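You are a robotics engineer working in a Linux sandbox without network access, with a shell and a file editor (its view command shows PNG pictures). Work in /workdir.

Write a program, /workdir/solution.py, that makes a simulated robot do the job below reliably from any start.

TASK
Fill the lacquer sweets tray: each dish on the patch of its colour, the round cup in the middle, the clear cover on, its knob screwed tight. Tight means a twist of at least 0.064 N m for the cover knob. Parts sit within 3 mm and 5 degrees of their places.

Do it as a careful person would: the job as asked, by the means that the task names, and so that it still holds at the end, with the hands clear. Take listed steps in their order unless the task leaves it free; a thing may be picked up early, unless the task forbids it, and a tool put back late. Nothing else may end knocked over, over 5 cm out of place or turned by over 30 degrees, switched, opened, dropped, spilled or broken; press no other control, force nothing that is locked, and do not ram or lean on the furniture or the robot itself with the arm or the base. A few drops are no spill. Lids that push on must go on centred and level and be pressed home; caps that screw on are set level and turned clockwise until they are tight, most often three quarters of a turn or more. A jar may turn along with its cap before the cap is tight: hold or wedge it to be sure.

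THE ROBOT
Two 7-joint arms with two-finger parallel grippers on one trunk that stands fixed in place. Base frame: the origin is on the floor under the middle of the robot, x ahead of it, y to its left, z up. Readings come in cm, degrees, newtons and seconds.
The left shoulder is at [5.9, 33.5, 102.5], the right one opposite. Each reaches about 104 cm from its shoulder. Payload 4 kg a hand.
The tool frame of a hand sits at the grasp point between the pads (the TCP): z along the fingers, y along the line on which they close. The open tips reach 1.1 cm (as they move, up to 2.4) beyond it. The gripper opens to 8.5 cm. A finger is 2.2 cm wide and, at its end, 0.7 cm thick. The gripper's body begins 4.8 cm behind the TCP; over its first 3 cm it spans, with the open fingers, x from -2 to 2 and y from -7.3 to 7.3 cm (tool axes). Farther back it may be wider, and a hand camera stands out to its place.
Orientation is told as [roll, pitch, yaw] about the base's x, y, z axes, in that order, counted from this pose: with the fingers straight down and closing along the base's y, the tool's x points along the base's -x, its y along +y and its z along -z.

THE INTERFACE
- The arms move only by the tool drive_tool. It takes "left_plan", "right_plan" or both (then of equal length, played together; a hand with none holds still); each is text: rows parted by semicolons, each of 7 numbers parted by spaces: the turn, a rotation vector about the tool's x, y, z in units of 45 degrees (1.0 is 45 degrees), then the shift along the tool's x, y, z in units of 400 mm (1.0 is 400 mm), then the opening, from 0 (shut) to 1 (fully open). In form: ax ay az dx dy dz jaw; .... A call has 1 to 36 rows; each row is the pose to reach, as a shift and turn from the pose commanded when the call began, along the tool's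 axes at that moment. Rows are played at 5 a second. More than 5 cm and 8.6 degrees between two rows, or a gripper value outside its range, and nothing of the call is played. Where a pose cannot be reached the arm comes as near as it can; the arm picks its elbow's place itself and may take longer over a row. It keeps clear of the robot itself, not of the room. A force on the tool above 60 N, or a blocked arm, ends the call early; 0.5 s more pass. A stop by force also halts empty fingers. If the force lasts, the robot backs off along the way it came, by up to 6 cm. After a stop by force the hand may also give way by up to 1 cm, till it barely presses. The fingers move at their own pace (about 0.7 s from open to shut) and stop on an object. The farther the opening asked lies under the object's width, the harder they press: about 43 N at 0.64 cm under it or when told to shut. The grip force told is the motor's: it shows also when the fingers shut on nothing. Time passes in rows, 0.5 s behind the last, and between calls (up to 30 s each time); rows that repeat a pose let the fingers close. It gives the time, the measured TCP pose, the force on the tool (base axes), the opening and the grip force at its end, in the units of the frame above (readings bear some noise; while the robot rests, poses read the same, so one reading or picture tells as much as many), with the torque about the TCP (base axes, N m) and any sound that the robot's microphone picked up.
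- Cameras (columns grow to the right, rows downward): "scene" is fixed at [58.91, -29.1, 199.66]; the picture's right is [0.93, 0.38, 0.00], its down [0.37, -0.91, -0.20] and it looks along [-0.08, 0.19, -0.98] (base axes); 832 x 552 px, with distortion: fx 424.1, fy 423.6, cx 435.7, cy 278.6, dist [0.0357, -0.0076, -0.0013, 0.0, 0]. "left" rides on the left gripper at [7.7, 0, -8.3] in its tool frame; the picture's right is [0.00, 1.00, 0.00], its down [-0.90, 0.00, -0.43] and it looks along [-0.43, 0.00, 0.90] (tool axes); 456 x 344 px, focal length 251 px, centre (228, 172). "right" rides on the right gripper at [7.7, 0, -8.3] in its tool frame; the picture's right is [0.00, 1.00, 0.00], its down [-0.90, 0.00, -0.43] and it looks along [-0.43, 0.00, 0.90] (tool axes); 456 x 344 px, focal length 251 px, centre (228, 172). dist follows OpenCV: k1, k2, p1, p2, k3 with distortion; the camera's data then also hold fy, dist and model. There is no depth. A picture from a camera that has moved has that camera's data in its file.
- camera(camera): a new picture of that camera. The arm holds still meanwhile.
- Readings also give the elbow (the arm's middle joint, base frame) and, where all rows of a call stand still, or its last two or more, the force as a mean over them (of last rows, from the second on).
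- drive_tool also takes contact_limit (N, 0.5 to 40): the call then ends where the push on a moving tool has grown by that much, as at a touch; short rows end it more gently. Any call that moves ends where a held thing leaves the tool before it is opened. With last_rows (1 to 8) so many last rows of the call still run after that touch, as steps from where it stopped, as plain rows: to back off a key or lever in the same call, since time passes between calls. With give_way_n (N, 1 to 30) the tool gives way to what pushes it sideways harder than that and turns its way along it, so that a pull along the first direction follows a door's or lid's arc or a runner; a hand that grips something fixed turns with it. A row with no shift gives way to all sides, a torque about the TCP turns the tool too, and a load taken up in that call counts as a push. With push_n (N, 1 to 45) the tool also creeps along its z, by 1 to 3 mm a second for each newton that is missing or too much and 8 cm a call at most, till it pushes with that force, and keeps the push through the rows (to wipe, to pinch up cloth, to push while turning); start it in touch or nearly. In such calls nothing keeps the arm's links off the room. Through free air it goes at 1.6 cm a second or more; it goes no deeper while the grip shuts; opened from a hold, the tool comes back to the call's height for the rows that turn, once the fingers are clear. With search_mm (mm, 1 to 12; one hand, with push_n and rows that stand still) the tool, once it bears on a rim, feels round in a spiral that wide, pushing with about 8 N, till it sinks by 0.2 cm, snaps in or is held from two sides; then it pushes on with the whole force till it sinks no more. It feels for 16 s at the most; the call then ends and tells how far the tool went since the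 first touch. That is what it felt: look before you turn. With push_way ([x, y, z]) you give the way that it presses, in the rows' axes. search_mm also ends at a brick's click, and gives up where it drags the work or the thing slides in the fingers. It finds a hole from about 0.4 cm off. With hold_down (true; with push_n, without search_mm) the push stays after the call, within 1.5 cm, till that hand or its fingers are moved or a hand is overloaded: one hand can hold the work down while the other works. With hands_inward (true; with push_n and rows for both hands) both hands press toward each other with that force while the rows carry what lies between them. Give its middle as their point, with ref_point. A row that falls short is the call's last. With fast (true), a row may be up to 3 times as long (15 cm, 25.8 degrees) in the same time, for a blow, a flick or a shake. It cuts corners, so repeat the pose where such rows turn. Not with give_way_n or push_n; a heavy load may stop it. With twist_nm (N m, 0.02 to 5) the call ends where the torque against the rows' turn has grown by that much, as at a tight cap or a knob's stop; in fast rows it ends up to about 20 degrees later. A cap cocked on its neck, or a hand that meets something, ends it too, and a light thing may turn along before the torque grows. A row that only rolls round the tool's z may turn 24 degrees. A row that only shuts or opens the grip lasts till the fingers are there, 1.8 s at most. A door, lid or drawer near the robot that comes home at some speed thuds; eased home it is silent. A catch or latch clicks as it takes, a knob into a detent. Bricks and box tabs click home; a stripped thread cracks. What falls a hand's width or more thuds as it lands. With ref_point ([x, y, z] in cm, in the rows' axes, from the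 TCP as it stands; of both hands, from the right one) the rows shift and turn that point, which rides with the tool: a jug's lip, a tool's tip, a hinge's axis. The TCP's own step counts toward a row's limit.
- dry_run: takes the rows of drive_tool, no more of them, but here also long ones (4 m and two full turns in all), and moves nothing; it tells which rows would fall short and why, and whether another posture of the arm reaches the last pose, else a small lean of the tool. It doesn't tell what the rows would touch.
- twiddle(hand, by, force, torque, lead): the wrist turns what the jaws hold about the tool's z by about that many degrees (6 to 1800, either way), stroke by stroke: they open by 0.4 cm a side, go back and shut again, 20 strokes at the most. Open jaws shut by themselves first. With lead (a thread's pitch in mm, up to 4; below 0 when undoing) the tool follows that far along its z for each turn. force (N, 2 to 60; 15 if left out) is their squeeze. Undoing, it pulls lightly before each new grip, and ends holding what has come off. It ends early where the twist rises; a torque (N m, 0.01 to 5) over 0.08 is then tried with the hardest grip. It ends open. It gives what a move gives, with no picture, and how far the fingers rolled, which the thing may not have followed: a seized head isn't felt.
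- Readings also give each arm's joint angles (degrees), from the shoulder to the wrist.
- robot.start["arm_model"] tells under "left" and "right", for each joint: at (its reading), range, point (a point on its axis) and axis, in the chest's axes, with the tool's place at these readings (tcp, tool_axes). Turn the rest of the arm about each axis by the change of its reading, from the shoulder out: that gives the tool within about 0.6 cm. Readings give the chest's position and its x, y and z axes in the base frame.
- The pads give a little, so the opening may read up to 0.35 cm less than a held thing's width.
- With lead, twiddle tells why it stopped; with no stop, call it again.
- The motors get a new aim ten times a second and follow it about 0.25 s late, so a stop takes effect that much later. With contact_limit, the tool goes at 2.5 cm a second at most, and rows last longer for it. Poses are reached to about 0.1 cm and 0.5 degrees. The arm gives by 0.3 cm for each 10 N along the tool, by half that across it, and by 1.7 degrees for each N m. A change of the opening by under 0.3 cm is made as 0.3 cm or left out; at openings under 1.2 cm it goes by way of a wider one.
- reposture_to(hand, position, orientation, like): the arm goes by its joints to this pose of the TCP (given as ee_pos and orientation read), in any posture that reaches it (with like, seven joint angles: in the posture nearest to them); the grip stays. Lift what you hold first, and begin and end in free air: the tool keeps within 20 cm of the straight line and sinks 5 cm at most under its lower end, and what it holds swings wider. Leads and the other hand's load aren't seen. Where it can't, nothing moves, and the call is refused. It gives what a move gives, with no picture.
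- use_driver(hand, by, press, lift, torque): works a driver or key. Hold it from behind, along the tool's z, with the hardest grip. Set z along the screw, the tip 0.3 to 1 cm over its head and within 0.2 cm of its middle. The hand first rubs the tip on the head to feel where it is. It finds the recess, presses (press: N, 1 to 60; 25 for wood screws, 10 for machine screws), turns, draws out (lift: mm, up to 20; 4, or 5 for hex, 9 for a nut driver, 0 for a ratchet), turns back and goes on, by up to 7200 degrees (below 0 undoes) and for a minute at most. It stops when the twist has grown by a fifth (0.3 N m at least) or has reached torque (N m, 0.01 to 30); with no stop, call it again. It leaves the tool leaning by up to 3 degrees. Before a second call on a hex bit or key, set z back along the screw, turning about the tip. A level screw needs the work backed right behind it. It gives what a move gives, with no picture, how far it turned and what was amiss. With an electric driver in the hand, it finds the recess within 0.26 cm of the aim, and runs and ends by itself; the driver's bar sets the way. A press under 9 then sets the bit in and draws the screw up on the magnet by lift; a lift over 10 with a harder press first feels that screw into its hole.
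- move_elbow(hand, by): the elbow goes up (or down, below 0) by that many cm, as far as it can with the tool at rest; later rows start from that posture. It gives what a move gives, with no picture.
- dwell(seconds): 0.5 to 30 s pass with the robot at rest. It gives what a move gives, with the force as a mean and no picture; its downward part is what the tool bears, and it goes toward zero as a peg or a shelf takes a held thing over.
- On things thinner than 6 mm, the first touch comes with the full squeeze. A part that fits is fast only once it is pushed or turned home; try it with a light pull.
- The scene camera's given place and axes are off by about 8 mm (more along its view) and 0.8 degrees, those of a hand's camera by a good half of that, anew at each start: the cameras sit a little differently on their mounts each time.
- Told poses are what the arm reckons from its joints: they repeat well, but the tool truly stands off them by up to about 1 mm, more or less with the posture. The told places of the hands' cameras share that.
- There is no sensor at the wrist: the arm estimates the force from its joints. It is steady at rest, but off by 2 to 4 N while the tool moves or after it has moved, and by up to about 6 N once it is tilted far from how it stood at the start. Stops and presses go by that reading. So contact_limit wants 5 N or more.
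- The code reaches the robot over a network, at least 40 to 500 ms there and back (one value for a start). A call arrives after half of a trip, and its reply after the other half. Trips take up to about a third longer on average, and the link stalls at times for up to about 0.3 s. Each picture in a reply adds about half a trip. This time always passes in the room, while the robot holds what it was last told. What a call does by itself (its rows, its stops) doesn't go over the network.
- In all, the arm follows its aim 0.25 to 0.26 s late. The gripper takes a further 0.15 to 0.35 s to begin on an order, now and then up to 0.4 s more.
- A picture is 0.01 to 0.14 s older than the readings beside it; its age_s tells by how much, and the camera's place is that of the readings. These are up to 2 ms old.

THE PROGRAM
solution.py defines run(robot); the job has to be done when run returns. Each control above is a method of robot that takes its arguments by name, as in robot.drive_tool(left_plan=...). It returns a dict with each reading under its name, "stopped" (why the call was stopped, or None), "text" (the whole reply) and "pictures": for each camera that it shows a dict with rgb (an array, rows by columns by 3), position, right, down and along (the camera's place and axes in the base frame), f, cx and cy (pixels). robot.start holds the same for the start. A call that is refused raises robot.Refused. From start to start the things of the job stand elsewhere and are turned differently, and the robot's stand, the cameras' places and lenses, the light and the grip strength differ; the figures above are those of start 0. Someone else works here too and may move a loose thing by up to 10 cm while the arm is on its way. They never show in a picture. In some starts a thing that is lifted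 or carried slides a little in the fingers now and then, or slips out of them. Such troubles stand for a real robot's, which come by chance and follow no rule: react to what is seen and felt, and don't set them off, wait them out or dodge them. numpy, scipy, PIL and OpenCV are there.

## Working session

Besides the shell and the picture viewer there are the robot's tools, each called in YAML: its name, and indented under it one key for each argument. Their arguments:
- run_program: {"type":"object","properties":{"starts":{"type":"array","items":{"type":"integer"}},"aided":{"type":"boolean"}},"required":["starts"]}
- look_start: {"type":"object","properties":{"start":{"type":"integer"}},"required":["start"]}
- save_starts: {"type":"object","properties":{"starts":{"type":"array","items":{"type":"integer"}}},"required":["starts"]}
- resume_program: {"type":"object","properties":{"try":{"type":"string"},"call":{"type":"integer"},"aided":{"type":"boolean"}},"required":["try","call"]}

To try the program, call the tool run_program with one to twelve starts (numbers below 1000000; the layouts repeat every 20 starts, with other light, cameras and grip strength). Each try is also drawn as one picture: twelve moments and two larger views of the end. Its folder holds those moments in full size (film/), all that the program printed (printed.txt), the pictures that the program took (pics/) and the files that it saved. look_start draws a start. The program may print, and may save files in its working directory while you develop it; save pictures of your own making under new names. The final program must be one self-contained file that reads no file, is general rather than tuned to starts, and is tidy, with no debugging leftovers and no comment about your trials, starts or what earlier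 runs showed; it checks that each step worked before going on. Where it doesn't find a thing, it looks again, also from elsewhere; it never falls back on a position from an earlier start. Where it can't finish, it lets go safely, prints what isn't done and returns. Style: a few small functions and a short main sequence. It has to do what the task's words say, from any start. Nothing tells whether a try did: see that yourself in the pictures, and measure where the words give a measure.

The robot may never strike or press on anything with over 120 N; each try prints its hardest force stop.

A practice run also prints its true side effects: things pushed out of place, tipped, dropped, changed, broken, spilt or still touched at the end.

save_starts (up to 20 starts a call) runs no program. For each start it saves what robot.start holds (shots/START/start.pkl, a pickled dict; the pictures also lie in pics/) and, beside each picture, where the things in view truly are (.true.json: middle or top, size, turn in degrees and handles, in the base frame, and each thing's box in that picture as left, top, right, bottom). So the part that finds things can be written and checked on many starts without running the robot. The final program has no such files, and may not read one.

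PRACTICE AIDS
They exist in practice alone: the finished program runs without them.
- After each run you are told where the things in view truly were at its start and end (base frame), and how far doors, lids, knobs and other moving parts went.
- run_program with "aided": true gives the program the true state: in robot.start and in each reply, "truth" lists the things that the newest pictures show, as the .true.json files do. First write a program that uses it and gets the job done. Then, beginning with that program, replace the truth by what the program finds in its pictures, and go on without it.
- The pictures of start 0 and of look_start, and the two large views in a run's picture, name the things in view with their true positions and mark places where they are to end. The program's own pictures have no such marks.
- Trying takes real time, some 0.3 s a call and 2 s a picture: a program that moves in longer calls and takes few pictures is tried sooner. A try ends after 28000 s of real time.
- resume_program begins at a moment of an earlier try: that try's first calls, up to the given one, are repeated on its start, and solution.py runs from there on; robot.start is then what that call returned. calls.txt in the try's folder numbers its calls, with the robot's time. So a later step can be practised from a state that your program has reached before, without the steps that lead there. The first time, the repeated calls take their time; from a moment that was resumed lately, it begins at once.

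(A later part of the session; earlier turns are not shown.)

```bash
cd /workdir && cat src/a_geometry.py src/b_vision.py
```

```text
"""Fill the lacquer sweets tray, put its cover on and screw the knob tight.

Each hand calibrates its camera on the tray. Parts are found by fitting their outlines to the hand
cameras' pictures: before each grip, in the hand, and again after they are set down.
Lengths are in cm and angles in degrees. A pose is a 4x4 matrix; a thing's origin is under its middle.
"""
import contextlib
import itertools
from collections import namedtuple
from operator import itemgetter

import cv2
import numpy as np
from numpy.linalg import inv, norm
from scipy import ndimage
from scipy.optimize import least_squares
from scipy.spatial import cKDTree
from scipy.spatial.transform import Rotation

TABLE = 82.0        # height of the table top
FLOOR = 0.8         # the tray's floor, and the ledge that bears the cover, over the table
BOSS = 5.27         # the brass disc that bears the knob, over the cover's foot
STUD = 6.0          # the tip of the threaded stud, over the cover's foot
MID = 5.73          # from the tray's middle to the middle of a dish
CORNERS = 1.8       # from the middle of a dish to the line between its outer corners
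SURE = .55          # the share of a thing's edges that must agree with a close view
PATCHES = ('red', 'yellow', 'green', 'pink', 'blue', 'purple')      # anticlockwise round the tray
COLOURS = {         # hue, its spread, and chroma, with the table taken as white
    'red': (1, 12, .55), 'yellow': (46, 9, .65), 'green': (127, 28, .30), 'pink': (336, 16, .35),
    'blue': (222, 18, .48), 'purple': (268, 20, .38), 'brass': (36, 12, .30), 'date': (13, 14, .18)}


class Trouble(Exception):
    """A step cannot be done."""


# ---------------------------------------------------------------- poses

DOWN = np.diag([-1., 1, -1, 1])     # the tool's axes with the fingers straight down


def frame(shift=(0, 0, 0), turn=(0, 0, 0)):
    pose = np.eye(4)
    pose[:3, :3] = cv2.Rodrigues(np.radians(np.array(turn, float)))[0]
    pose[:3, 3] = shift
    return pose


def upright(x, y, z, yaw=0.):
    return frame((x, y, z), (0, 0, yaw))


def apply(pose, points):
    return np.asarray(points) @ pose[:3, :3].T + pose[:3, 3]


def raised(pose, height):
    return upright(0, 0, height) @ pose


def turn_of(pose):
    return Rotation.from_matrix(pose[:3, :3]).as_rotvec(degrees=True)


def yaw_of(pose):
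    return np.degrees(np.arctan2(pose[1, 0] - pose[0, 1], pose[0, 0] + pose[1, 1]))


def tilt_of(pose):
    return np.degrees(np.arccos(np.clip(pose[2, 2], -1, 1)))


def apart(pose, other):
    """The level distance between two poses."""
    return norm(pose[:2, 3] - other[:2, 3])


def wrap(angle):
    return (angle + 180) % 360 - 180


def unit(vectors):
    return vectors / norm(vectors, axis=-1, keepdims=True)


# ---------------------------------------------------------------- shapes

# Points on an outline, with the colour on their left. An edge shows only while the wall under or
# over it faces the camera by a cosine between low and high.
Edges = namedtuple('Edges', 'at along colour low high')
RIM, FOOT, PAINTED = (-1, .05), (.25, 1), (-1, 1)


def arc(radius, start=0, end=360, count=48):
    angles = np.radians(np.linspace(start, end, count + 1))
    return radius * np.c_[np.cos(angles), np.sin(angles)]


def sector(inner, outer, gap, kept=np.s_[1:-1]):
    """The four sides of a sixth of a ring, set in by gap from the dividing lines; as a rule without the corners."""
    near, far = (30 - np.degrees(np.arcsin(gap / radius)) for radius in (inner, outer))
    back, front = arc(outer, -far, far, 22), arc(inner, near, -near, 8)
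    sides = [back, np.linspace(back[-1], front[0], 17), front, np.linspace(front[-1], back[0], 17)]
    return [side[kept] - (MID, 0) for side in sides]


def outline(lines, height, colour, facing, hole=False):
    lines = [line[::-1] if hole else line for line in lines]
    at = np.vstack([(line[1:] + line[:-1]) / 2 for line in lines])
    along = unit(np.vstack([np.diff(line, axis=0) for line in lines]))
    full = lambda value: np.full(len(at), value)
    return Edges(np.c_[at, full(height)], np.c_[along, full(0)], full(colour), *map(full, facing))


def join(*parts):
    return Edges(*map(np.concatenate, zip(*parts)))


def moved(edges, pose):
    return edges._replace(at=apply(pose, edges.at), along=edges.along @ pose[:3, :3].T)


def only(edges, chosen):
    return Edges(*(column[chosen] for column in edges))


def prism(points, low, high):
    return np.vstack([np.c_[points, np.full(len(points), z)] for z in np.linspace(low, high, int(high - low) + 2)])


# A way to lie: leaning about the x axis of a hinge (x, y, z, yaw), the top toward +y. The pads take the thing
# at the hinge, their tips at the height of grip, and turn it back.
Way = namedtuple('Way', 'lean hinge grip', defaults=[.9])
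STANDING = Way(0, (0, 0, 0, 0))


class Thing:
    """edges: what is fitted; key: the height of the edges searched for; body: points on its surface;
    width and grip: where the pads hold it, and their tips' height over its foot;
    seat: its place in the tray; rest: its pose in the tray, while it sits on its seat;
    falls: the other ways in which it can lie once it has been touched."""

    def __init__(self, name, edges, key, body, width=None, grip=None, seat=None, is_round=True):
        self.name, self.edges, self.key, self.body, self.opaque = name, edges, key, body, body
        self.width, self.grip, self.seat, self.is_round = width, grip, seat, is_round
        self.pose, self.rest, self.way, self.falls, self.touched = None, None, STANDING, [], False

    lean = property(lambda self: self.way.lean)
    radius = property(lambda self: norm(self.body[:, :2], axis=1).max())
    height = property(lambda self: self.body[:, 2].max())
    sure = property(lambda self: SURE if self.radius > 6 else SURE + .2)

    def lay(self, way):
        return self

    def seen_from(self, eye):
        return self.edges

    def credit(self, view, pose):
        return 1.


class Tippy(Thing):
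    """A thing that can fall over: a stack of level rings. Its outline is their silhouette, or its mouth if it
    stands upright and has one."""

    def __init__(self, name, colour, stack, falls, width, grip, seat=None, mouth=None):
        super().__init__(name, None, None, None, seat=seat)
        self.colour, self.stack, self.falls, self.standing, self.mouth = colour, stack, falls, (width, grip), mouth
        self.lay(STANDING)

    def lay(self, way):
        rings = apply(frame(turn=(-way.lean, 0, 0)) @ inv(upright(*way.hinge)), self.stack)
        self.way, self.rings = way, rings - (0, 0, rings[..., 2].min())
        self.body = self.opaque = self.rings.reshape(-1, 3)
        self.edges = self.seen_from(np.array([0, .01, 99]))
        self.key, self.is_round = self.edges.at[0, 2], np.ptp(norm(rings[0, :, :2], axis=1)) < .01
        self.width, self.grip = (np.ptp(self.body[:, 0]), way.grip) if way.lean else self.standing
        return self

    def seen_from(self, eye):
        if self.mouth and not self.lean:
            return self.mouth
        middle = self.body.mean(axis=0)
        way = unit(eye - middle)
        plane = frame(middle, unit(np.cross((0, 0, 1), way)) * np.degrees(np.arccos(way[2])))
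        local, mask = apply(inv(plane), self.rings), np.zeros((800, 800), np.uint8)
        spots = local[..., :2] / (1 - local[..., 2:] / norm(eye - middle)) * 50 + 400
        for pair in zip(spots, spots[1:]):
            cv2.fillConvexPoly(mask, cv2.convexHull(np.vstack(pair).round().astype(np.int32)), 1)
        contour = cv2.findContours(mask, cv2.RETR_EXTERNAL, cv2.CHAIN_APPROX_NONE)[0][0][::-7, 0]
        return moved(outline([(contour - 400) / 50], 0, self.colour, PAINTED), plane)

    def credit(self, view, pose):
        """The end that faces the camera must be hollow if it is the mouth, and plain if it is the foot."""
        if not (self.mouth and self.touched):
            return 1.
        foot, mouth = apply(pose, self.rings[[0, -1]])
        for end, other in ((foot, mouth), (mouth, foot)):
            if unit(view.eye[:3, 3] - end.mean(axis=0)) @ unit(end[0] - other[0]) > .15:
                return 1. if view.hollow(end) == (end is mouth) else .3
        return .85


class Knob(Tippy):
    def credit(self, view, pose):
        """Brass is duller than an orange fruit of the same size."""
        inside = apply(pose, (self.rings + self.body.mean(axis=0)) / 2)
        return 1. if np.median(sample(view.saturation, view.project(inside))) < .62 else .3


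def seat_of(colour):
    return upright(0, 0, FLOOR, 60 * PATCHES.index(colour)) @ upright(MID, 0, 0)


def make_dish(colour):
    outer, inner = sector(3.11, 8.55, .26), sector(3.40, 8.26, .55)
    mouth = join(outline(outer, 3., colour, RIM), outline(inner, 3., colour, RIM, hole=True))
    stack = prism(np.vstack(sector(3.11, 8.55, .26, np.s_[::2])), 0, 3.).reshape(5, -1, 3)
    on_side = [Way(90 * sign, (-.29, .9 * sign, 1.5, 30 * sign)) for sign in (1, -1)]
    on_back = [Way(90 * sign, (CORNERS, 0, 1.5, -90 * sign), .55) for sign in (1, -1)]
    falls = [*on_side, *on_back, on_side[0]._replace(lean=180)]
    return Tippy(colour + ' dish', colour, stack, falls, 5.64, 1.6, seat_of(colour), mouth)


def make_cup():
    mouth = join(outline([arc(2.88)], 4.4, 'white', RIM), outline([arc(2.57)], 4.4, 'date', FOOT),
                 outline([arc(2.57)], 4.4, 'white', (.1, 1), hole=True))
    stack = prism(arc(2.88, count=24)[1:], 0, 4.4).reshape(-1, 24, 3)
    falls = [Way(lean, (0, 0, 2.2, 0)) for lean in (90, -90, 180)]
    return Tippy('cup', 'china', stack, falls, 5.8, 3.25, upright(0, 0, FLOOR), mouth)


def make_knob():
    profile = (1.1, 0), (1.1, .2), (.6, .55), (.6, 1.), (1.49, 1.45), (1.49, 2.6), (1.1, 2.9), (0, 3.05)
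    stack = [np.c_[arc(radius, count=24)[1:], np.full(24, z)] for radius, z in profile]
    return Knob('knob', 'brass', stack, [Way(lean, (0, 0, 2., 0)) for lean in (73, 90, 180)], 2.95, .9)


def make_cover():
    outer, inner, disc = [arc(9.45, count=64)], [arc(9.09, count=64)], [arc(1.37)]
    edges = join(outline(outer, .55, 'brass', RIM), outline(outer, .1, 'brass', (.05, 1)),
                 outline(inner, .1, 'brass', (.05, 1), hole=True), outline(inner, .55, 'brass', RIM, hole=True),
                 outline([arc(9.41, count=96)], 3.7, 'glass', (-.35, .05)),
                 outline(disc, BOSS, 'brass', RIM), outline(disc, 4.81, 'brass', (.05, 1)))
    boss = prism(arc(1.4, count=12), 4.8, STUD)
    body = np.vstack([prism(arc(9.4), 0, 3.8), prism(arc(7, count=24), 4.7, 4.7), prism(arc(4, count=16), 5, 5), boss])
    cover = Thing('cover', edges, .3, body, 2.95, BOSS + 1.3, upright(0, 0, FLOOR))
    cover.opaque = boss[boss[:, 2] < BOSS + .2]
    return cover


def add_knob(cover, knob):
    """From now on the knob is the cover's handle."""
    on_stud = upright(0, 0, BOSS + .2)
    head = join(outline([arc(1.52)], 2.58, 'brass', RIM), outline([arc(1.48)], 1.45, 'brass', (.05, .35)))
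    cover.edges = join(only(cover.edges, cover.edges.at[:, 2] < 4), moved(head, on_stud))
    cover.opaque = apply(on_stud, knob.lay(STANDING).body)
    cover.body = np.vstack([cover.body, cover.opaque])


def tray_edges(dishes):
    """The tray's outline, its bare patches, and the rims of the dishes that are in it."""
    parts = [outline([arc(9.68, count=96)], .75, 'black', (-.4, .15)), outline([arc(9., count=96)], 1.93, 'black', (-1, -.6)),
             outline([arc(9.68, count=96)], .05, 'black', (.45, 1))]
    for colour, dish in zip(PATCHES, dishes):
        patch = outline(sector(3.96, 7.8, .77), .05, colour, PAINTED)
        parts.append(moved(patch, dish.seat) if dish.rest is None else moved(dish.edges, dish.rest))
    return join(*parts)


def make_tray(dishes):
    body = np.vstack([prism(arc(9.5), 0, 2.), prism(arc(6.5, count=24), 0, FLOOR), prism(arc(2.5, count=12), 0, FLOOR)])
    return Thing('tray', tray_edges(dishes), FLOOR, body, is_round=False)


# ---------------------------------------------------------------- seeing

FLAT = (9, 9, 0, 0, 0, 90)          # how freely a fit may shift and turn a thing that stands on a known level
HELD = (9, 9, 1.5, .3, .3, 90)      # ... one that may have slid between the pads
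LOOSE = (9, 9, 1.5, 15, 15, 90)     # ... and one that may lie anyhow


def tip_length(width):
    """How far the finger tips reach beyond the TCP at this opening."""
    return np.sqrt(5.71 ** 2 - (width / 2 - .49) ** 2) - 3.25


def finger_hulls(width):
    pad = [(1.1, 0, 0), (1.1, .8, 0), (1.1, 1.4, 2), (1.1, 0, 4), (1.1, 1.6, 4)]
    link = [(1.5, 1, 3.6), (1.5, 3, 4.6), (2, 4.5, 7.2), (2, -.5, 7), (1.5, 0, 4)]
    return [np.array([(front * x, side * (width / 2 + y), z - tip_length(width)) for x, y, z in part for front in (-1, 1)])
            for part in (pad, link) for side in (-1, 1)]


def sample(image, spots):
    spots = spots.astype(np.float32)
    return cv2.remap(image, spots[..., 0], spots[..., 1], cv2.INTER_LINEAR)


class View:
    """A picture from a hand's camera, white-balanced on the table."""

    def __init__(self, picture, hand):
        rgb = cv2.GaussianBlur(picture['rgb'].astype(np.float32), (0, 0), .6)
        bright = rgb.max(axis=2)
        pale = (rgb.min(axis=2) > .7 * bright) & (bright > .5 * np.percentile(bright, 95))
        self.rgb = rgb / (np.median(rgb[pale], axis=0) if pale.any() else np.float32(160))
        self.hue, self.saturation, self.value = cv2.split(cv2.cvtColor(self.rgb, cv2.COLOR_RGB2HSV))
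        self.chroma, self.burnt = self.saturation * self.value, np.clip((bright - 235) / 15, 0, 1)
        self.focal, self.centre = picture['f'], np.array([picture['cx'], picture['cy']]) - .5
        self.tool, self.eye, self.width, self.layers = hand.pose, hand.pose @ hand.camera, hand.width, {}

    def project(self, points):
        local = (points - self.eye[:3, 3]) @ self.eye[:3, :3]
        return local[..., :2] / np.maximum(local[..., 2:], .5) * self.focal + self.centre

    def likeness(self, colour):
        """How strongly each pixel shows a colour: about 1 on it, 0 off it. Overexposure pales it and shifts its hue."""
        if colour not in self.layers:
            if colour == 'black':
                layer = np.clip(1.5 - 1.6 * self.value - 2 * self.chroma, 0, 1)
            elif colour == 'glass':
                layer = np.clip(2.2 - 2 * self.value - 6 * self.chroma, 0, 1.2)
            elif colour == 'white':
                layer = np.clip(self.value - 2 * self.chroma, 0, 1.5) ** 3
            elif colour == 'china':
                layer = np.clip(self.value - self.chroma, 0, 1.2) ** 8
            else:
                hue, spread, chroma = COLOURS[colour]
                strength, spread = self.chroma / chroma * (1 + .8 * self.burnt), spread * (1 + 3 * self.burnt)
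                layer = np.exp(-(wrap(self.hue - hue) / spread) ** 2) * np.clip(np.minimum(strength, 3.2 - 1.2 * strength), 0, 1.2)
            self.layers[colour] = layer.astype(np.float32)
        return self.layers[colour]

    def hollow(self, ring):
        """Whether the inside of a ring differs in colour from its rim."""
        middle = ring.mean(axis=0)
        rim, *inside = colours = sample(self.rgb, self.project(middle + np.multiply.outer((.93, .7, .4), ring - middle)))
        shown = colours.any(axis=2).all(axis=0)
        return shown.any() and np.median((norm(inside - rim, axis=2) / (norm(rim, axis=1) + .05))[:, shown]) > .11

    def cover_heights(self, things):
        """For each pixel, the height under which the fingers or these things may hide what is there."""
        heights = np.zeros(self.value.shape, np.float32)
        hulls = sorted((apply(thing.pose, thing.opaque) for thing in things), key=lambda hull: hull[:, 2].max())
        tops = [hull[:, 2].max() - .4 for hull in hulls] + [999] * 4
        for hull, top in zip(hulls + [apply(self.tool, hull) for hull in finger_hulls(self.width)], tops):
            cv2.fillConvexPoly(heights, cv2.convexHull(self.project(hull).round().astype(np.int32)), float(top))
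        heights[[0, -1]] = heights[:, [0, -1]] = 999
        return cv2.dilate(heights, np.ones((7, 7)))


def shows(edges, view, heights):
    """Which of these edges (in the base frame) face the camera, and which of those are in plain sight."""
    facing = (np.cross(edges.along, (0, 0, 1)) * unit(view.eye[:3, 3] - edges.at)).sum(axis=1)
    facing = (facing >= edges.low) & (facing <= edges.high)
    column, row = np.clip(view.project(edges.at).round(), 0, np.array(heights.shape[::-1]) - 1).astype(int).T
    return facing, facing & (edges.at[:, 2] > heights[row, column])


def match(edges, view, reach):
    """Search reach pixels across each edge for its step in colour: the spots, their normals, and which were found."""
    spots = view.project(edges.at)
    normals = unit(view.project(edges.at + .01 * edges.along) - spots)[:, ::-1] * (-1, 1)
    steps = np.arange(-int(2 * reach) - 4, int(2 * reach) + 5) / 2
    scan = spots[:, None] + normals[:, None] * steps[:, None]
    rgb, like = sample(view.rgb, scan), np.zeros(scan.shape[:2], np.float32)
    for colour in np.unique(edges.colour):
        like[edges.colour == colour] = sample(view.likeness(colour), scan[edges.colour == colour])
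    slope = norm(rgb[:, 5:-1] - rgb[:, 1:-5], axis=2) + np.maximum(like[:, 1:-5] - like[:, 5:-1], 0)
    before, here, after = slope[:, :-2], slope[:, 1:-1], slope[:, 2:]
    inside, outside, steps = like[:, 1:-7], like[:, 7:-1], steps[4:-4]
    good = (here >= before) & (here > after) & (here > .04) & (inside > 1.25 * outside + .08)
    merit = good * np.sqrt(here * np.abs(inside - outside)) * np.exp(-(steps / reach) ** 2)
    best = np.arange(len(spots)), merit.argmax(axis=1)
    between = .25 * (before - after)[best] / np.minimum((before - 2 * here + after)[best], -1e-6)
    return spots + normals * (steps[best[1]] + np.clip(between, -.5, .5))[:, None], normals, good[best]


def fit(view, thing, start, heights, freedom=FLAT, reach=.5):
    """Fit a thing's edges to a view from a pose within reach cm: the pose, and the share of edges that agree."""
    freedom = np.array(freedom, float) * (1, 1, 1, 1, 1, not thing.is_round)
    free, change = np.flatnonzero(freedom), np.zeros(6)
    posed = lambda change: start @ frame(change[:3], change[3:])
    pixels = view.focal / norm(start[:3, 3] - view.eye[:3, 3])
    for radius in np.geomspace(max(reach * pixels, 2.), 2., 7):
        edges = thing.seen_from(apply(inv(posed(change)), view.eye[:3, 3]))
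        facing, seen = shows(moved(edges, posed(change)), view, heights)
        if seen.sum() < max(15, .25 * facing.sum()):
            return start, 0.
        edges = only(edges, seen)
        spots, normals, found = match(moved(edges, posed(change)), view, radius)
        misses = lambda change: ((view.project(apply(posed(change), edges.at)) - spots) * normals).sum(axis=1)
        slopes = np.array([misses(change + .01 * np.eye(6)[k]) - misses(change) for k in free]).T / .01
        for _ in range(3):
            weighted = slopes.T * found / (1 + (misses(change) / (.25 * radius)) ** 2)
            stiffness = 2. / freedom[free] ** 2
            change[free] -= np.linalg.solve(weighted @ slopes + np.diag(stiffness), weighted @ misses(change) + stiffness * change[free])
    agree = found & (np.abs(misses(change)) < max(.9, .07 * pixels))
    groups = [agree[edges.colour == colour] for colour in np.unique(edges.colour)]
    shares = [max(group.mean(), .03) for group in groups if len(group) >= 8] or [.03]
    in_sight = min(1, seen.sum() / facing.sum() + .4)
    return posed(change), np.exp(np.mean(np.log(shares))) * in_sight * thing.credit(view, posed(change))


def guesses(view, thing, level, count=4, cell=.2):
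    """The likeliest poses of a thing standing on a level: its outline matched against the view seen from above."""
    middle = view.eye[:3, 3] + view.eye[:3, 2] * (level - view.eye[2, 3]) / view.eye[2, 2]
    span = np.arange(-1, 1, cell / (view.eye[2, 3] - level)) * (view.eye[2, 3] - level)
    grid = np.stack(np.meshgrid(middle[0] + span, middle[1] + span, [level + thing.key], indexing='ij'), -1)[:, :, 0]
    edges = only(thing.edges, np.abs(thing.edges.at[:, 2] - thing.key) < .3)
    layers = {colour: cv2.GaussianBlur(sample(view.likeness(colour), view.project(grid)), (0, 0), .7) for colour in set(edges.colour)}
    half, peaks = int(thing.radius / cell) + 6, []
    nearness = 1 if thing.pose is None else .3 + 1 / (1 + (norm(grid[..., :2] - thing.pose[:2, 3], axis=2) / 12) ** 2)
    for yaw in np.arange(0, 360, 360 if thing.is_round else 8):
        turned, response = moved(edges, upright(0, 0, 0, yaw)), 0
        for colour, layer in layers.items():
            part, kernel = only(turned, turned.colour == colour), np.zeros((2 * half + 1,) * 2, np.float32)
            for offset, weight in ((.12, 1), (-.3, -1)):
                spots = (part.at + offset * np.cross((0, 0, 1), part.along))[:, :2] / cell + half
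                np.add.at(kernel, tuple(spots.round().astype(int).T), weight)
            response = response + nearness * cv2.filter2D(layer, -1, kernel, borderType=cv2.BORDER_CONSTANT)
        tops = np.argwhere((response == cv2.dilate(response, np.ones((9, 9)))) & (response > max(.5 * response.max(), 3)))
        peaks += [(response[i, j], *grid[i, j, :2], yaw) for i, j in tops]
    chosen = []
    for _, x, y, yaw in sorted(peaks, reverse=True)[:200]:
        if all(np.hypot(x - a, y - b) > .8 or abs(wrap(yaw - c)) > 20 for a, b, c in chosen):
            chosen.append((x, y, yaw))
    return [upright(x, y, level, yaw) for x, y, yaw in chosen[:count]]
```

```bash
cd /workdir && cat src/c_hand.py src/d_table.py src/e_travel.py
```

```text
# ---------------------------------------------------------------- the hands

SLACK = 1.0         # how much wider than a thing the fingers open


def between(start, goal, turn=None, step=2.5):
    """Poses a row apart from start to goal, turning about the vertical by turn, or else the short way."""
    turn = wrap(yaw_of(goal) - yaw_of(start)) if turn is None else turn
    lean, shift = turn_of(goal @ upright(0, 0, 0, -turn) @ inv(start)), goal[:3, 3] - start[:3, 3]
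    count = 1 + int(max(norm(shift) / step, (abs(turn) + norm(lean)) / 7.5))
    axes = frame(turn=turn_of(start))
    return [frame(start[:3, 3] + share * shift, share * lean) @ axes @ upright(0, 0, 0, share * turn)
            for share in np.arange(1, count + 1) / count]


def hand_points(width):
    """Points on the underside of a hand: fingers, body, camera and wrist."""
    fingers = [(x, side * (width / 2 + y), z - tip_length(width))
               for x in (-1, 1) for side in (-1, 1) for y, z in ((.4, 0), (1., 1.2), (1.4, 3))]
    body = [(x, y, 4.8) for x in (-2, 2) for y in np.linspace(-7.3, 7.3, 7)]
    camera = [(x, y, 6.5) for x in (-10, -7.5, -5, 4) for y in np.linspace(-4.5, 4.5, 5)]
    wrist = [(4.5, y, z) for y in (-3, 3) for z in (10, 14, 18)]
    return np.array(fingers + body + camera + wrist)


class Hand:
    """One arm. Its pose has z up, y along the jaws and the camera toward -x; aim is the pose last commanded."""

    def __init__(self, robot, side):
        self.robot, self.side, self.sign = robot, side, 1 if side == 'left' else -1
        self.shoulder = frame(np.add(robot.start['chest position'], robot.start['arm_model'][side]['point'][1]))
        self.read(robot.start)
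        picture, eye = robot.start['pictures'][side], np.eye(4)
        eye[:3] = np.transpose([picture[key] for key in ('right', 'down', 'along', 'position')])
        self.camera = inv(self.pose) @ frame(eye[:3, 3], turn_of(eye))
        self.aim, self.opening, self.load, self.hold = self.pose, 8.5, None, None

    def read(self, reply):
        axes = Rotation.from_euler('xyz', reply[self.side + '_orientation'], degrees=True)
        self.pose = frame(reply[self.side + '_ee_pos'], axes.as_rotvec(degrees=True))
        self.width, self.squeeze, self.stopped = reply[self.side + '_width'], reply[self.side + '_grasp_force'], reply['stopped']
        self.twist, self.joints = reply[self.side + '_wrist_torque'][2], reply[self.side + '_joint angles']
        roughly = 170 - self.joints[6]
        self.wound = roughly + wrap(self.winding(self.pose) - roughly)

    def bearing(self, pose):
        x, y = pose[:2, 3] - self.shoulder[:2, 3]
        return np.degrees(np.arctan2(y, x))

    def winding(self, pose):
        """How far the wrist is wound at a pose; its joint allows 0 to 360 degrees."""
        return self.sign * (yaw_of(pose) - self.bearing(pose)) % 360

    def station(self, x, y, z, wound):
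        """The nearest level pose in reach, with the wrist wound so far."""
        way = np.array([x, y]) - self.shoulder[:2, 3]
        spot = upright(*(self.shoulder[:2, 3] + unit(way) * min(norm(way), np.interp(z, (92, 104, 112), (70.4, 64, 57)))), z)
        return spot @ upright(0, 0, 0, self.bearing(spot) + self.sign * wound)

    def placing(self, goal):
        """The pose that brings the load to a goal. A load held far from level is left so."""
        return goal @ inv(self.hold if tilt_of(self.hold) < 8 else upright(*self.hold[:3, 3], yaw_of(self.hold)))

    def reposture(self, goal):
        """Go to a level pose by the joints, into the posture that leaves each of them most room."""
        with contextlib.suppress(self.robot.Refused):
            self.read(self.robot.reposture_to(hand=self.side, position=goal[:3, 3].tolist(), orientation=[0, 0, float(yaw_of(goal))],
                                              like=[0, 10, 20, 90, 0, 80, 165]))
            self.aim = self.pose

    def play(self, rows, **guards):
        """Play rows of (turn, shift) in the hand's axes, and notice if the load is gone."""
        plan = ';'.join(' '.join(f'{value:.5f}' for value in (*(DOWN[:3, :3] @ turn / 45), *(DOWN[:3, :3] @ shift / 40), self.opening / 8.5))
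                        for turn, shift in rows)
        try:
            self.read(self.robot.drive_tool(**{self.side + '_plan': plan}, **guards))
        except self.robot.Refused as refusal:
            raise Trouble(f'a move was refused: {refusal}')
        self.aim = self.aim @ frame(*rows[-1][::-1])
        error = inv(self.aim) @ self.pose
        trust = 1 if self.stopped or norm(error[:3, 3]) > .25 or norm(turn_of(error)) > 1.5 else .25
        self.aim = self.aim @ frame(trust * error[:3, 3], trust * turn_of(error))
        if self.load:
            self.load.pose = self.pose @ self.hold
            if self.squeeze < 6:
                lost, self.load = self.load, None
                raise Trouble(f'the {lost.name} slipped out of the fingers')

    def follow(self, path, **guards):
        for first in range(0, len(path), 20):
            steps = [inv(self.aim) @ pose for pose in path[first:first + 20]]
            self.play([(turn_of(step), step[:3, 3]) for step in steps], **guards)
            if self.stopped:
                break

    def move(self, goal, step=2., **guards):
        self.follow(between(self.aim, goal, step=step), **guards)

    def rise(self, height):
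        self.move(self.aim @ upright(0, 0, height))

    def roll(self, angle, pace=24., wait=0, **guards):
        """Turn clockwise about the fingers' axis; gives how far it went."""
        before, shares = self.wound, np.linspace(0, 1, int(abs(angle) / pace) + 2)[1:]
        self.play([((0, 0, -angle * share), (0, 0, 0)) for share in np.r_[np.zeros(wait), shares]], **guards)
        return self.sign * (before - self.wound)

    def set_jaws(self, opening):
        self.opening = opening
        self.play([((0, 0, 0), (0, 0, 0))])

    def grip(self, thing):
        opening = self.opening
        self.set_jaws(thing.width - .9)
        if self.squeeze < 10 or not -.45 < self.width - thing.width < .45 + tilt_of(thing.pose) / 25:
            self.set_jaws(opening)
            raise Trouble(f'the fingers missed the {thing.name}')
        self.load, self.hold = thing, inv(self.pose) @ thing.pose

    def release(self):
        thing, self.load = self.load, None
        self.set_jaws(min(max(self.width, thing.width) + SLACK, 8.5))


# ---------------------------------------------------------------- the table

class Table:
    """The hands, the things of the job, and the space that anything else on the table may fill."""

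    def __init__(self, robot):
        self.robot, self.hands = robot, [Hand(robot, 'left'), Hand(robot, 'right')]
        self.dishes = [make_dish(colour) for colour in PATCHES]
        self.tray, self.cup, self.cover, self.knob = make_tray(self.dishes), make_cup(), make_cover(), make_knob()
        self.things = [self.tray, *self.dishes, self.cup, self.cover, self.knob]
        self.cells = np.moveaxis(np.mgrid[10:100, -80:80, TABLE:TABLE + 22], 0, -1)
        self.solid, self.mapped = np.ones(self.cells.shape[:3], bool), False

    def others(self, *left_out):
        return [thing for thing in self.things if thing.pose is not None and thing not in left_out]

    def carve(self, view):
        """Whatever lies between the camera and bare table is empty."""
        bare = (view.value > .62) & (view.chroma < .13) & (view.cover_heights(self.others()) == 0)
        spots = view.project(self.cells).reshape(len(self.cells), -1, 2)
        self.solid &= sample(cv2.erode(bare.astype(np.float32), np.ones((3, 3))), spots).reshape(self.solid.shape) < .9

    def top(self):
        """Which cells lie on the table top."""
        labels = ndimage.label(~self.solid[..., 0])[0]
        bare = np.argwhere(labels == np.bincount(labels[labels > 0]).argmax())
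        inside = cv2.fillConvexPoly(np.zeros(labels.shape, np.uint8), cv2.convexHull(bare[:, ::-1].astype(np.int32)), 1)
        return inside > 0

    def obstacles(self, *left_out):
        """A search tree over everything that stands on the table."""
        clouds = [apply(thing.pose, thing.body) for thing in self.others(*left_out)]
        if self.mapped:
            standing = np.logical_and.accumulate(self.solid, axis=2) & ndimage.binary_erosion(self.top(), iterations=2)[..., None]
            clouds.append(self.cells[ndimage.binary_dilation(standing, np.ones((3, 3, 1)))])
        return cKDTree(np.vstack(clouds + [np.zeros((1, 3))]))

    def clear_under(self, thing):
        """A thing of the job explains the cells that it stands on."""
        cloud = cKDTree(apply(thing.pose, np.vstack([thing.body * share for share in np.linspace(0, 1, 8)]))[:, :2])
        self.solid[cloud.query(self.cells[:, :, 0, :2])[0] < 1.5] = False

    def look(self, hand):
        picture = self.robot.camera(camera=hand.side)['pictures'][hand.side]
        view = View(picture, hand)
        if self.mapped:
            self.carve(view)
        return view

    def level_at(self, thing, pose):
        """The height of what bears a thing at a pose: the cover under a dropped knob, the tray's floor, or the table."""
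        if thing is self.knob and self.cover.pose is not None and apart(pose, self.cover.pose) < self.cover.radius:
            return TABLE + np.interp(apart(pose, self.cover.pose), (1.1, 1.4, 4, 7, 9.4), (STUD - .15, BOSS, 5, 4.7, 3.8))
        in_tray = thing is not self.tray and self.tray.pose is not None and apart(pose, self.tray.pose) < 8
        return TABLE + FLOOR * in_tray

    def on_top(self, pose):
        return not self.mapped or norm(self.cells[self.top()][:, 0, :2] - pose[:2, 3], axis=1).min() < 2

    def hiding(self, view, thing):
        """What may hide this thing in a view. The tray hides nothing that stands in it."""
        return view.cover_heights(self.others(thing, self.tray))

    def refit(self, view, thing, start, heights):
        """The best pose near start: standing on the level there or, if that fits far better, lying anyhow."""
        standing = upright(*start[:2, 3], self.level_at(thing, start), yaw_of(start))
        pose, score = fit(view, thing, standing, heights, reach=.8)
        if thing is self.tray and not self.mapped:      # an uncalibrated camera misjudges its distance
            return pose, fit(view, thing, pose, heights, LOOSE)[1]
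        if score < .8 and thing not in (self.tray, self.knob) and thing.pose is not None and apart(start, thing.pose) < 15:
            loose, loose_score = fit(view, thing, start, heights, LOOSE, .8)
            if loose_score > max(score + .2, SURE) and loose[2, 3] > standing[2, 3] - .15:
                return loose, loose_score
        return pose, score

    def search(self, view, thing):
        """The best pose and its score: near the last pose, else on the table, else on top of something."""
        self.tray.edges, heights = tray_edges(self.dishes), self.hiding(view, thing)
        best = (None, 0.) if thing.pose is None else self.refit(view, thing, thing.pose, heights)
        for level in (0,) if thing.pose is None else (0, BOSS if thing is self.knob else 2.5):
            if best[1] < thing.sure:
                starts = filter(self.on_top, guesses(view, thing, TABLE + level))
                best = max([best] + [self.refit(view, thing, start, heights) for start in starts], key=itemgetter(1))
        return best

    def spot(self, view, thing, enough=SURE):
        """Take a thing's pose from a view, if it shows there; gives its score, or 0."""
        before, ways = thing.way, [STANDING] + thing.falls * thing.touched
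        pose, score, way = max(((*self.search(view, thing.lay(way)), way) for way in ways), key=itemgetter(1))
        if score < enough:
            thing.lay(before)
            return 0.
        self.put(thing.lay(way), pose)
        return score

    def rest_of(self, view, thing):
        """How clearly a view shows a thing by its seat, and its pose in the tray, or None if it is off the seat."""
        seat = self.tray.pose @ thing.seat
        pose, score = self.refit(view, thing, seat, self.hiding(view, thing))
        off = inv(seat) @ pose
        if thing.lean or norm(off[:3, 3]) > .28 or tilt_of(off) > 2.5 or abs(yaw_of(off)) > 4:
            return score - .1, None
        return score, thing.seat @ off

    def put(self, thing, pose):
        thing.pose = pose
        if thing is self.tray:
            for part in self.things:
                if part.rest is not None:
                    part.pose = pose @ part.rest


# ---------------------------------------------------------------- getting about

def routes(hand, goal, height):
    """Level ways to a goal, no lower than height, that differ in where the wrist is turned."""
    wound = hand.wound + wrap(hand.winding(goal) - hand.wound)
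    wound = wound if -3 < wound < 363 else hand.winding(goal)
    start, end = (np.r_[pose[:2, 3], max(pose[2, 3], height)] for pose in (hand.pose, goal))
    for via in (end, start, (start + end) / 2, (start + end) / 2 - (8, 0, 0), (start + end) / 2 - (16, 0, 0)):
        stops = [(*start, hand.wound), (*via, hand.wound), (*via, wound), (*end, wound)]
        poses = [hand.station(*stop) for stop in stops]
        turns = np.diff([hand.bearing(pose) + hand.sign * stop[3] for pose, stop in zip(poses, stops)])
        yield poses[:1] + [pose for leg in zip(poses, poses[1:], turns) for pose in between(*leg)]


def travel(table, hand, goal):
    """Go to a pose in free air by the lowest way that keeps clear of everything."""
    other = table.hands[hand.side == 'left']
    if apart(hand.pose, goal) > 3 and apart(goal, parking(hand)) > 3:
        park(table, other)
    points = hand_points(max(hand.width, hand.opening))
    if hand.load:
        points = np.vstack([points, apply(hand.hold, hand.load.body[hand.load.body[:, 2] < .1])])
    obstacles = table.obstacles(hand.load)
    room = lambda path: obstacles.query([apply(pose, points) for pose in path], distance_upper_bound=1.3)[0].min()
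    heights = TABLE - points[:, 2].min() + np.r_[4:8:.5, 8:19:2]
    paths = (path for height in heights for path in routes(hand, goal, height))
    path = next((path for path in paths if room(path) > 1.2), None) or next(routes(hand, goal, heights[-1]))
    if path[0][2, 3] > hand.pose[2, 3] + .2:
        hand.move(path[0])
    hand.follow(between(hand.aim, path[0]) + path[1:])
    if hand.stopped or apart(hand.pose, path[-1]) > 1.5:
        raise Trouble(f'the {hand.side} hand did not get through')
    if norm(hand.pose[:3, 3] - goal[:3, 3]) > .3:
        hand.move(goal, contact_limit=10)


def parking(hand):
    return hand.station(40, 44 * hand.sign, 108, 15)


def park(table, hand):
    if norm(hand.pose[:3, 3] - parking(hand)[:3, 3]) > 3:
        travel(table, hand, parking(hand))


def nearest_hand(table, *poses):
    return min(table.hands, key=lambda hand: max(apart(hand.shoulder, pose) for pose in poses))


def reaches(hand, pose):
    return apart(hand.shoulder, pose) < 70.4


def sweep(table, stops=((45, 22, 20), (52, 25, 100), (58, 25, 180), (52, 45, 150), (40, 44, 15), (32, 8, 20))):
    """Views of the table from many sides."""
    for hand in table.hands:
        for x, y, wound in stops:
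            travel(table, hand, hand.station(x, y * hand.sign, 106, wound))
            yield table.look(hand)


def overhead(table, thing):
    """Views from above the place where a thing was last."""
    if thing.pose is not None:
        hand = min(table.hands, key=lambda hand: apart(hand.pose, thing.pose) + 99 * (not reaches(hand, thing.pose)) - 50 * bool(hand.load))
        for height, turn in ((99, 0), (104, 0), (100, 120), (100, 120)):
            travel(table, hand, hand.station(*thing.pose[:2, 3], height, 5 + (np.clip(hand.wound - 5, 0, 349) + turn) % 350))
            yield table.look(hand)


def find(table, thing):
    """Look for a thing where it was last, then all over the table, till it is seen for sure or no view is left."""
    best = 0.
    for view in itertools.chain(overhead(table, thing), sweep(table)):
        best = table.spot(view, thing, max(best, SURE - .1)) or best
        if best >= thing.sure:
            break
    if not best:
        raise Trouble(f'the {thing.name} was not found')


def review(table, *things):
    """Look whether these things sit on their seats in the tray. The clearest view of each decides."""
    verdicts = dict.fromkeys(things, (SURE - .05, None))
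    for view in overhead(table, table.tray):
        if table.spot(view, table.tray, SURE - .1):
            verdicts = {thing: max(verdicts[thing], table.rest_of(view, thing), key=itemgetter(0)) for thing in things}
        if all(score >= thing.sure and rest is not None for thing, (score, rest) in verdicts.items()):
            break
    for thing in things:
        thing.rest = verdicts[thing][1]
    table.put(table.tray, table.tray.pose)
    return all(thing.rest is not None for thing in things)


def calibrate(table, hand):
    """Find how the hand's camera truly sits, from views of the tray all round; gives the views."""
    tray, views, sights = table.tray, [], []
    for shift, wound in (((-3, 5, 19), 10), ((0, -5, 12), 10), ((-4, 0, 12), 100), ((0, 5, 12), 190), ((0, -5, 19), 190)):
        travel(table, hand, hand.station(*tray.pose[:3, 3] + shift, wound))
        views.append(view := table.look(hand))
        if table.spot(view, tray):
            heights = table.hiding(view, tray)
            pose = fit(view, tray, tray.pose, heights, LOOSE)[0]
            points = tray.edges.at[shows(moved(tray.edges, pose), view, heights)[1]]
            sights.append((view, points, view.project(apply(pose, points))))

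    def misses(guess):
        for view in views:
            view.eye = view.tool @ hand.camera @ frame(guess[:3], guess[3:6])
        pose = tray.pose @ upright(*guess[6:8], 0, guess[8])
        return np.concatenate([(view.project(apply(pose, points)) - spots).ravel() for view, points, spots in sights] + [guess[:6]])

    result = least_squares(misses, np.zeros(9))
    if len(sights) < 4 or np.std(misses(result.x)) > .6:
        raise Trouble(f'the {hand.side} camera could not be calibrated')
    hand.camera = hand.camera @ frame(result.x[:3], result.x[3:6])
    table.put(tray, tray.pose @ upright(*result.x[6:8], 0, result.x[8]))
    return views


def survey(table, tray):
    """Calibrate both cameras on the tray, find the things of the job, and map what else stands on the table."""
    first, views, round_tray = [table.look(hand) for hand in table.hands], [], []
    for hand in table.hands:
        if hand.joints[1] < 0:      # with its shoulder swung round backward, an arm cannot reach across
            hand.reposture(parking(hand))
    if not any(table.spot(view, tray) for view in first):
        find(table, tray)
    for hand, view in zip(table.hands, first):
        round_tray += calibrate(table, hand)
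        view.eye = view.tool @ hand.camera
        travel(table, hand, hand.station(54, 24 * hand.sign, 104, 130))
        views += [view, table.look(hand)]
        park(table, hand)
        views.append(table.look(hand))
    for thing in table.things[1:]:
        pose, score = max((table.search(view, thing) for view in views), key=itemgetter(1))
        thing.pose = pose if score > .4 else None
    for view in views + round_tray:
        table.carve(view)
    for thing in table.others():
        table.clear_under(thing)
    table.mapped = True
    for thing in table.things:
        if thing.pose is None:
            find(table, thing)
            table.clear_under(thing)
```

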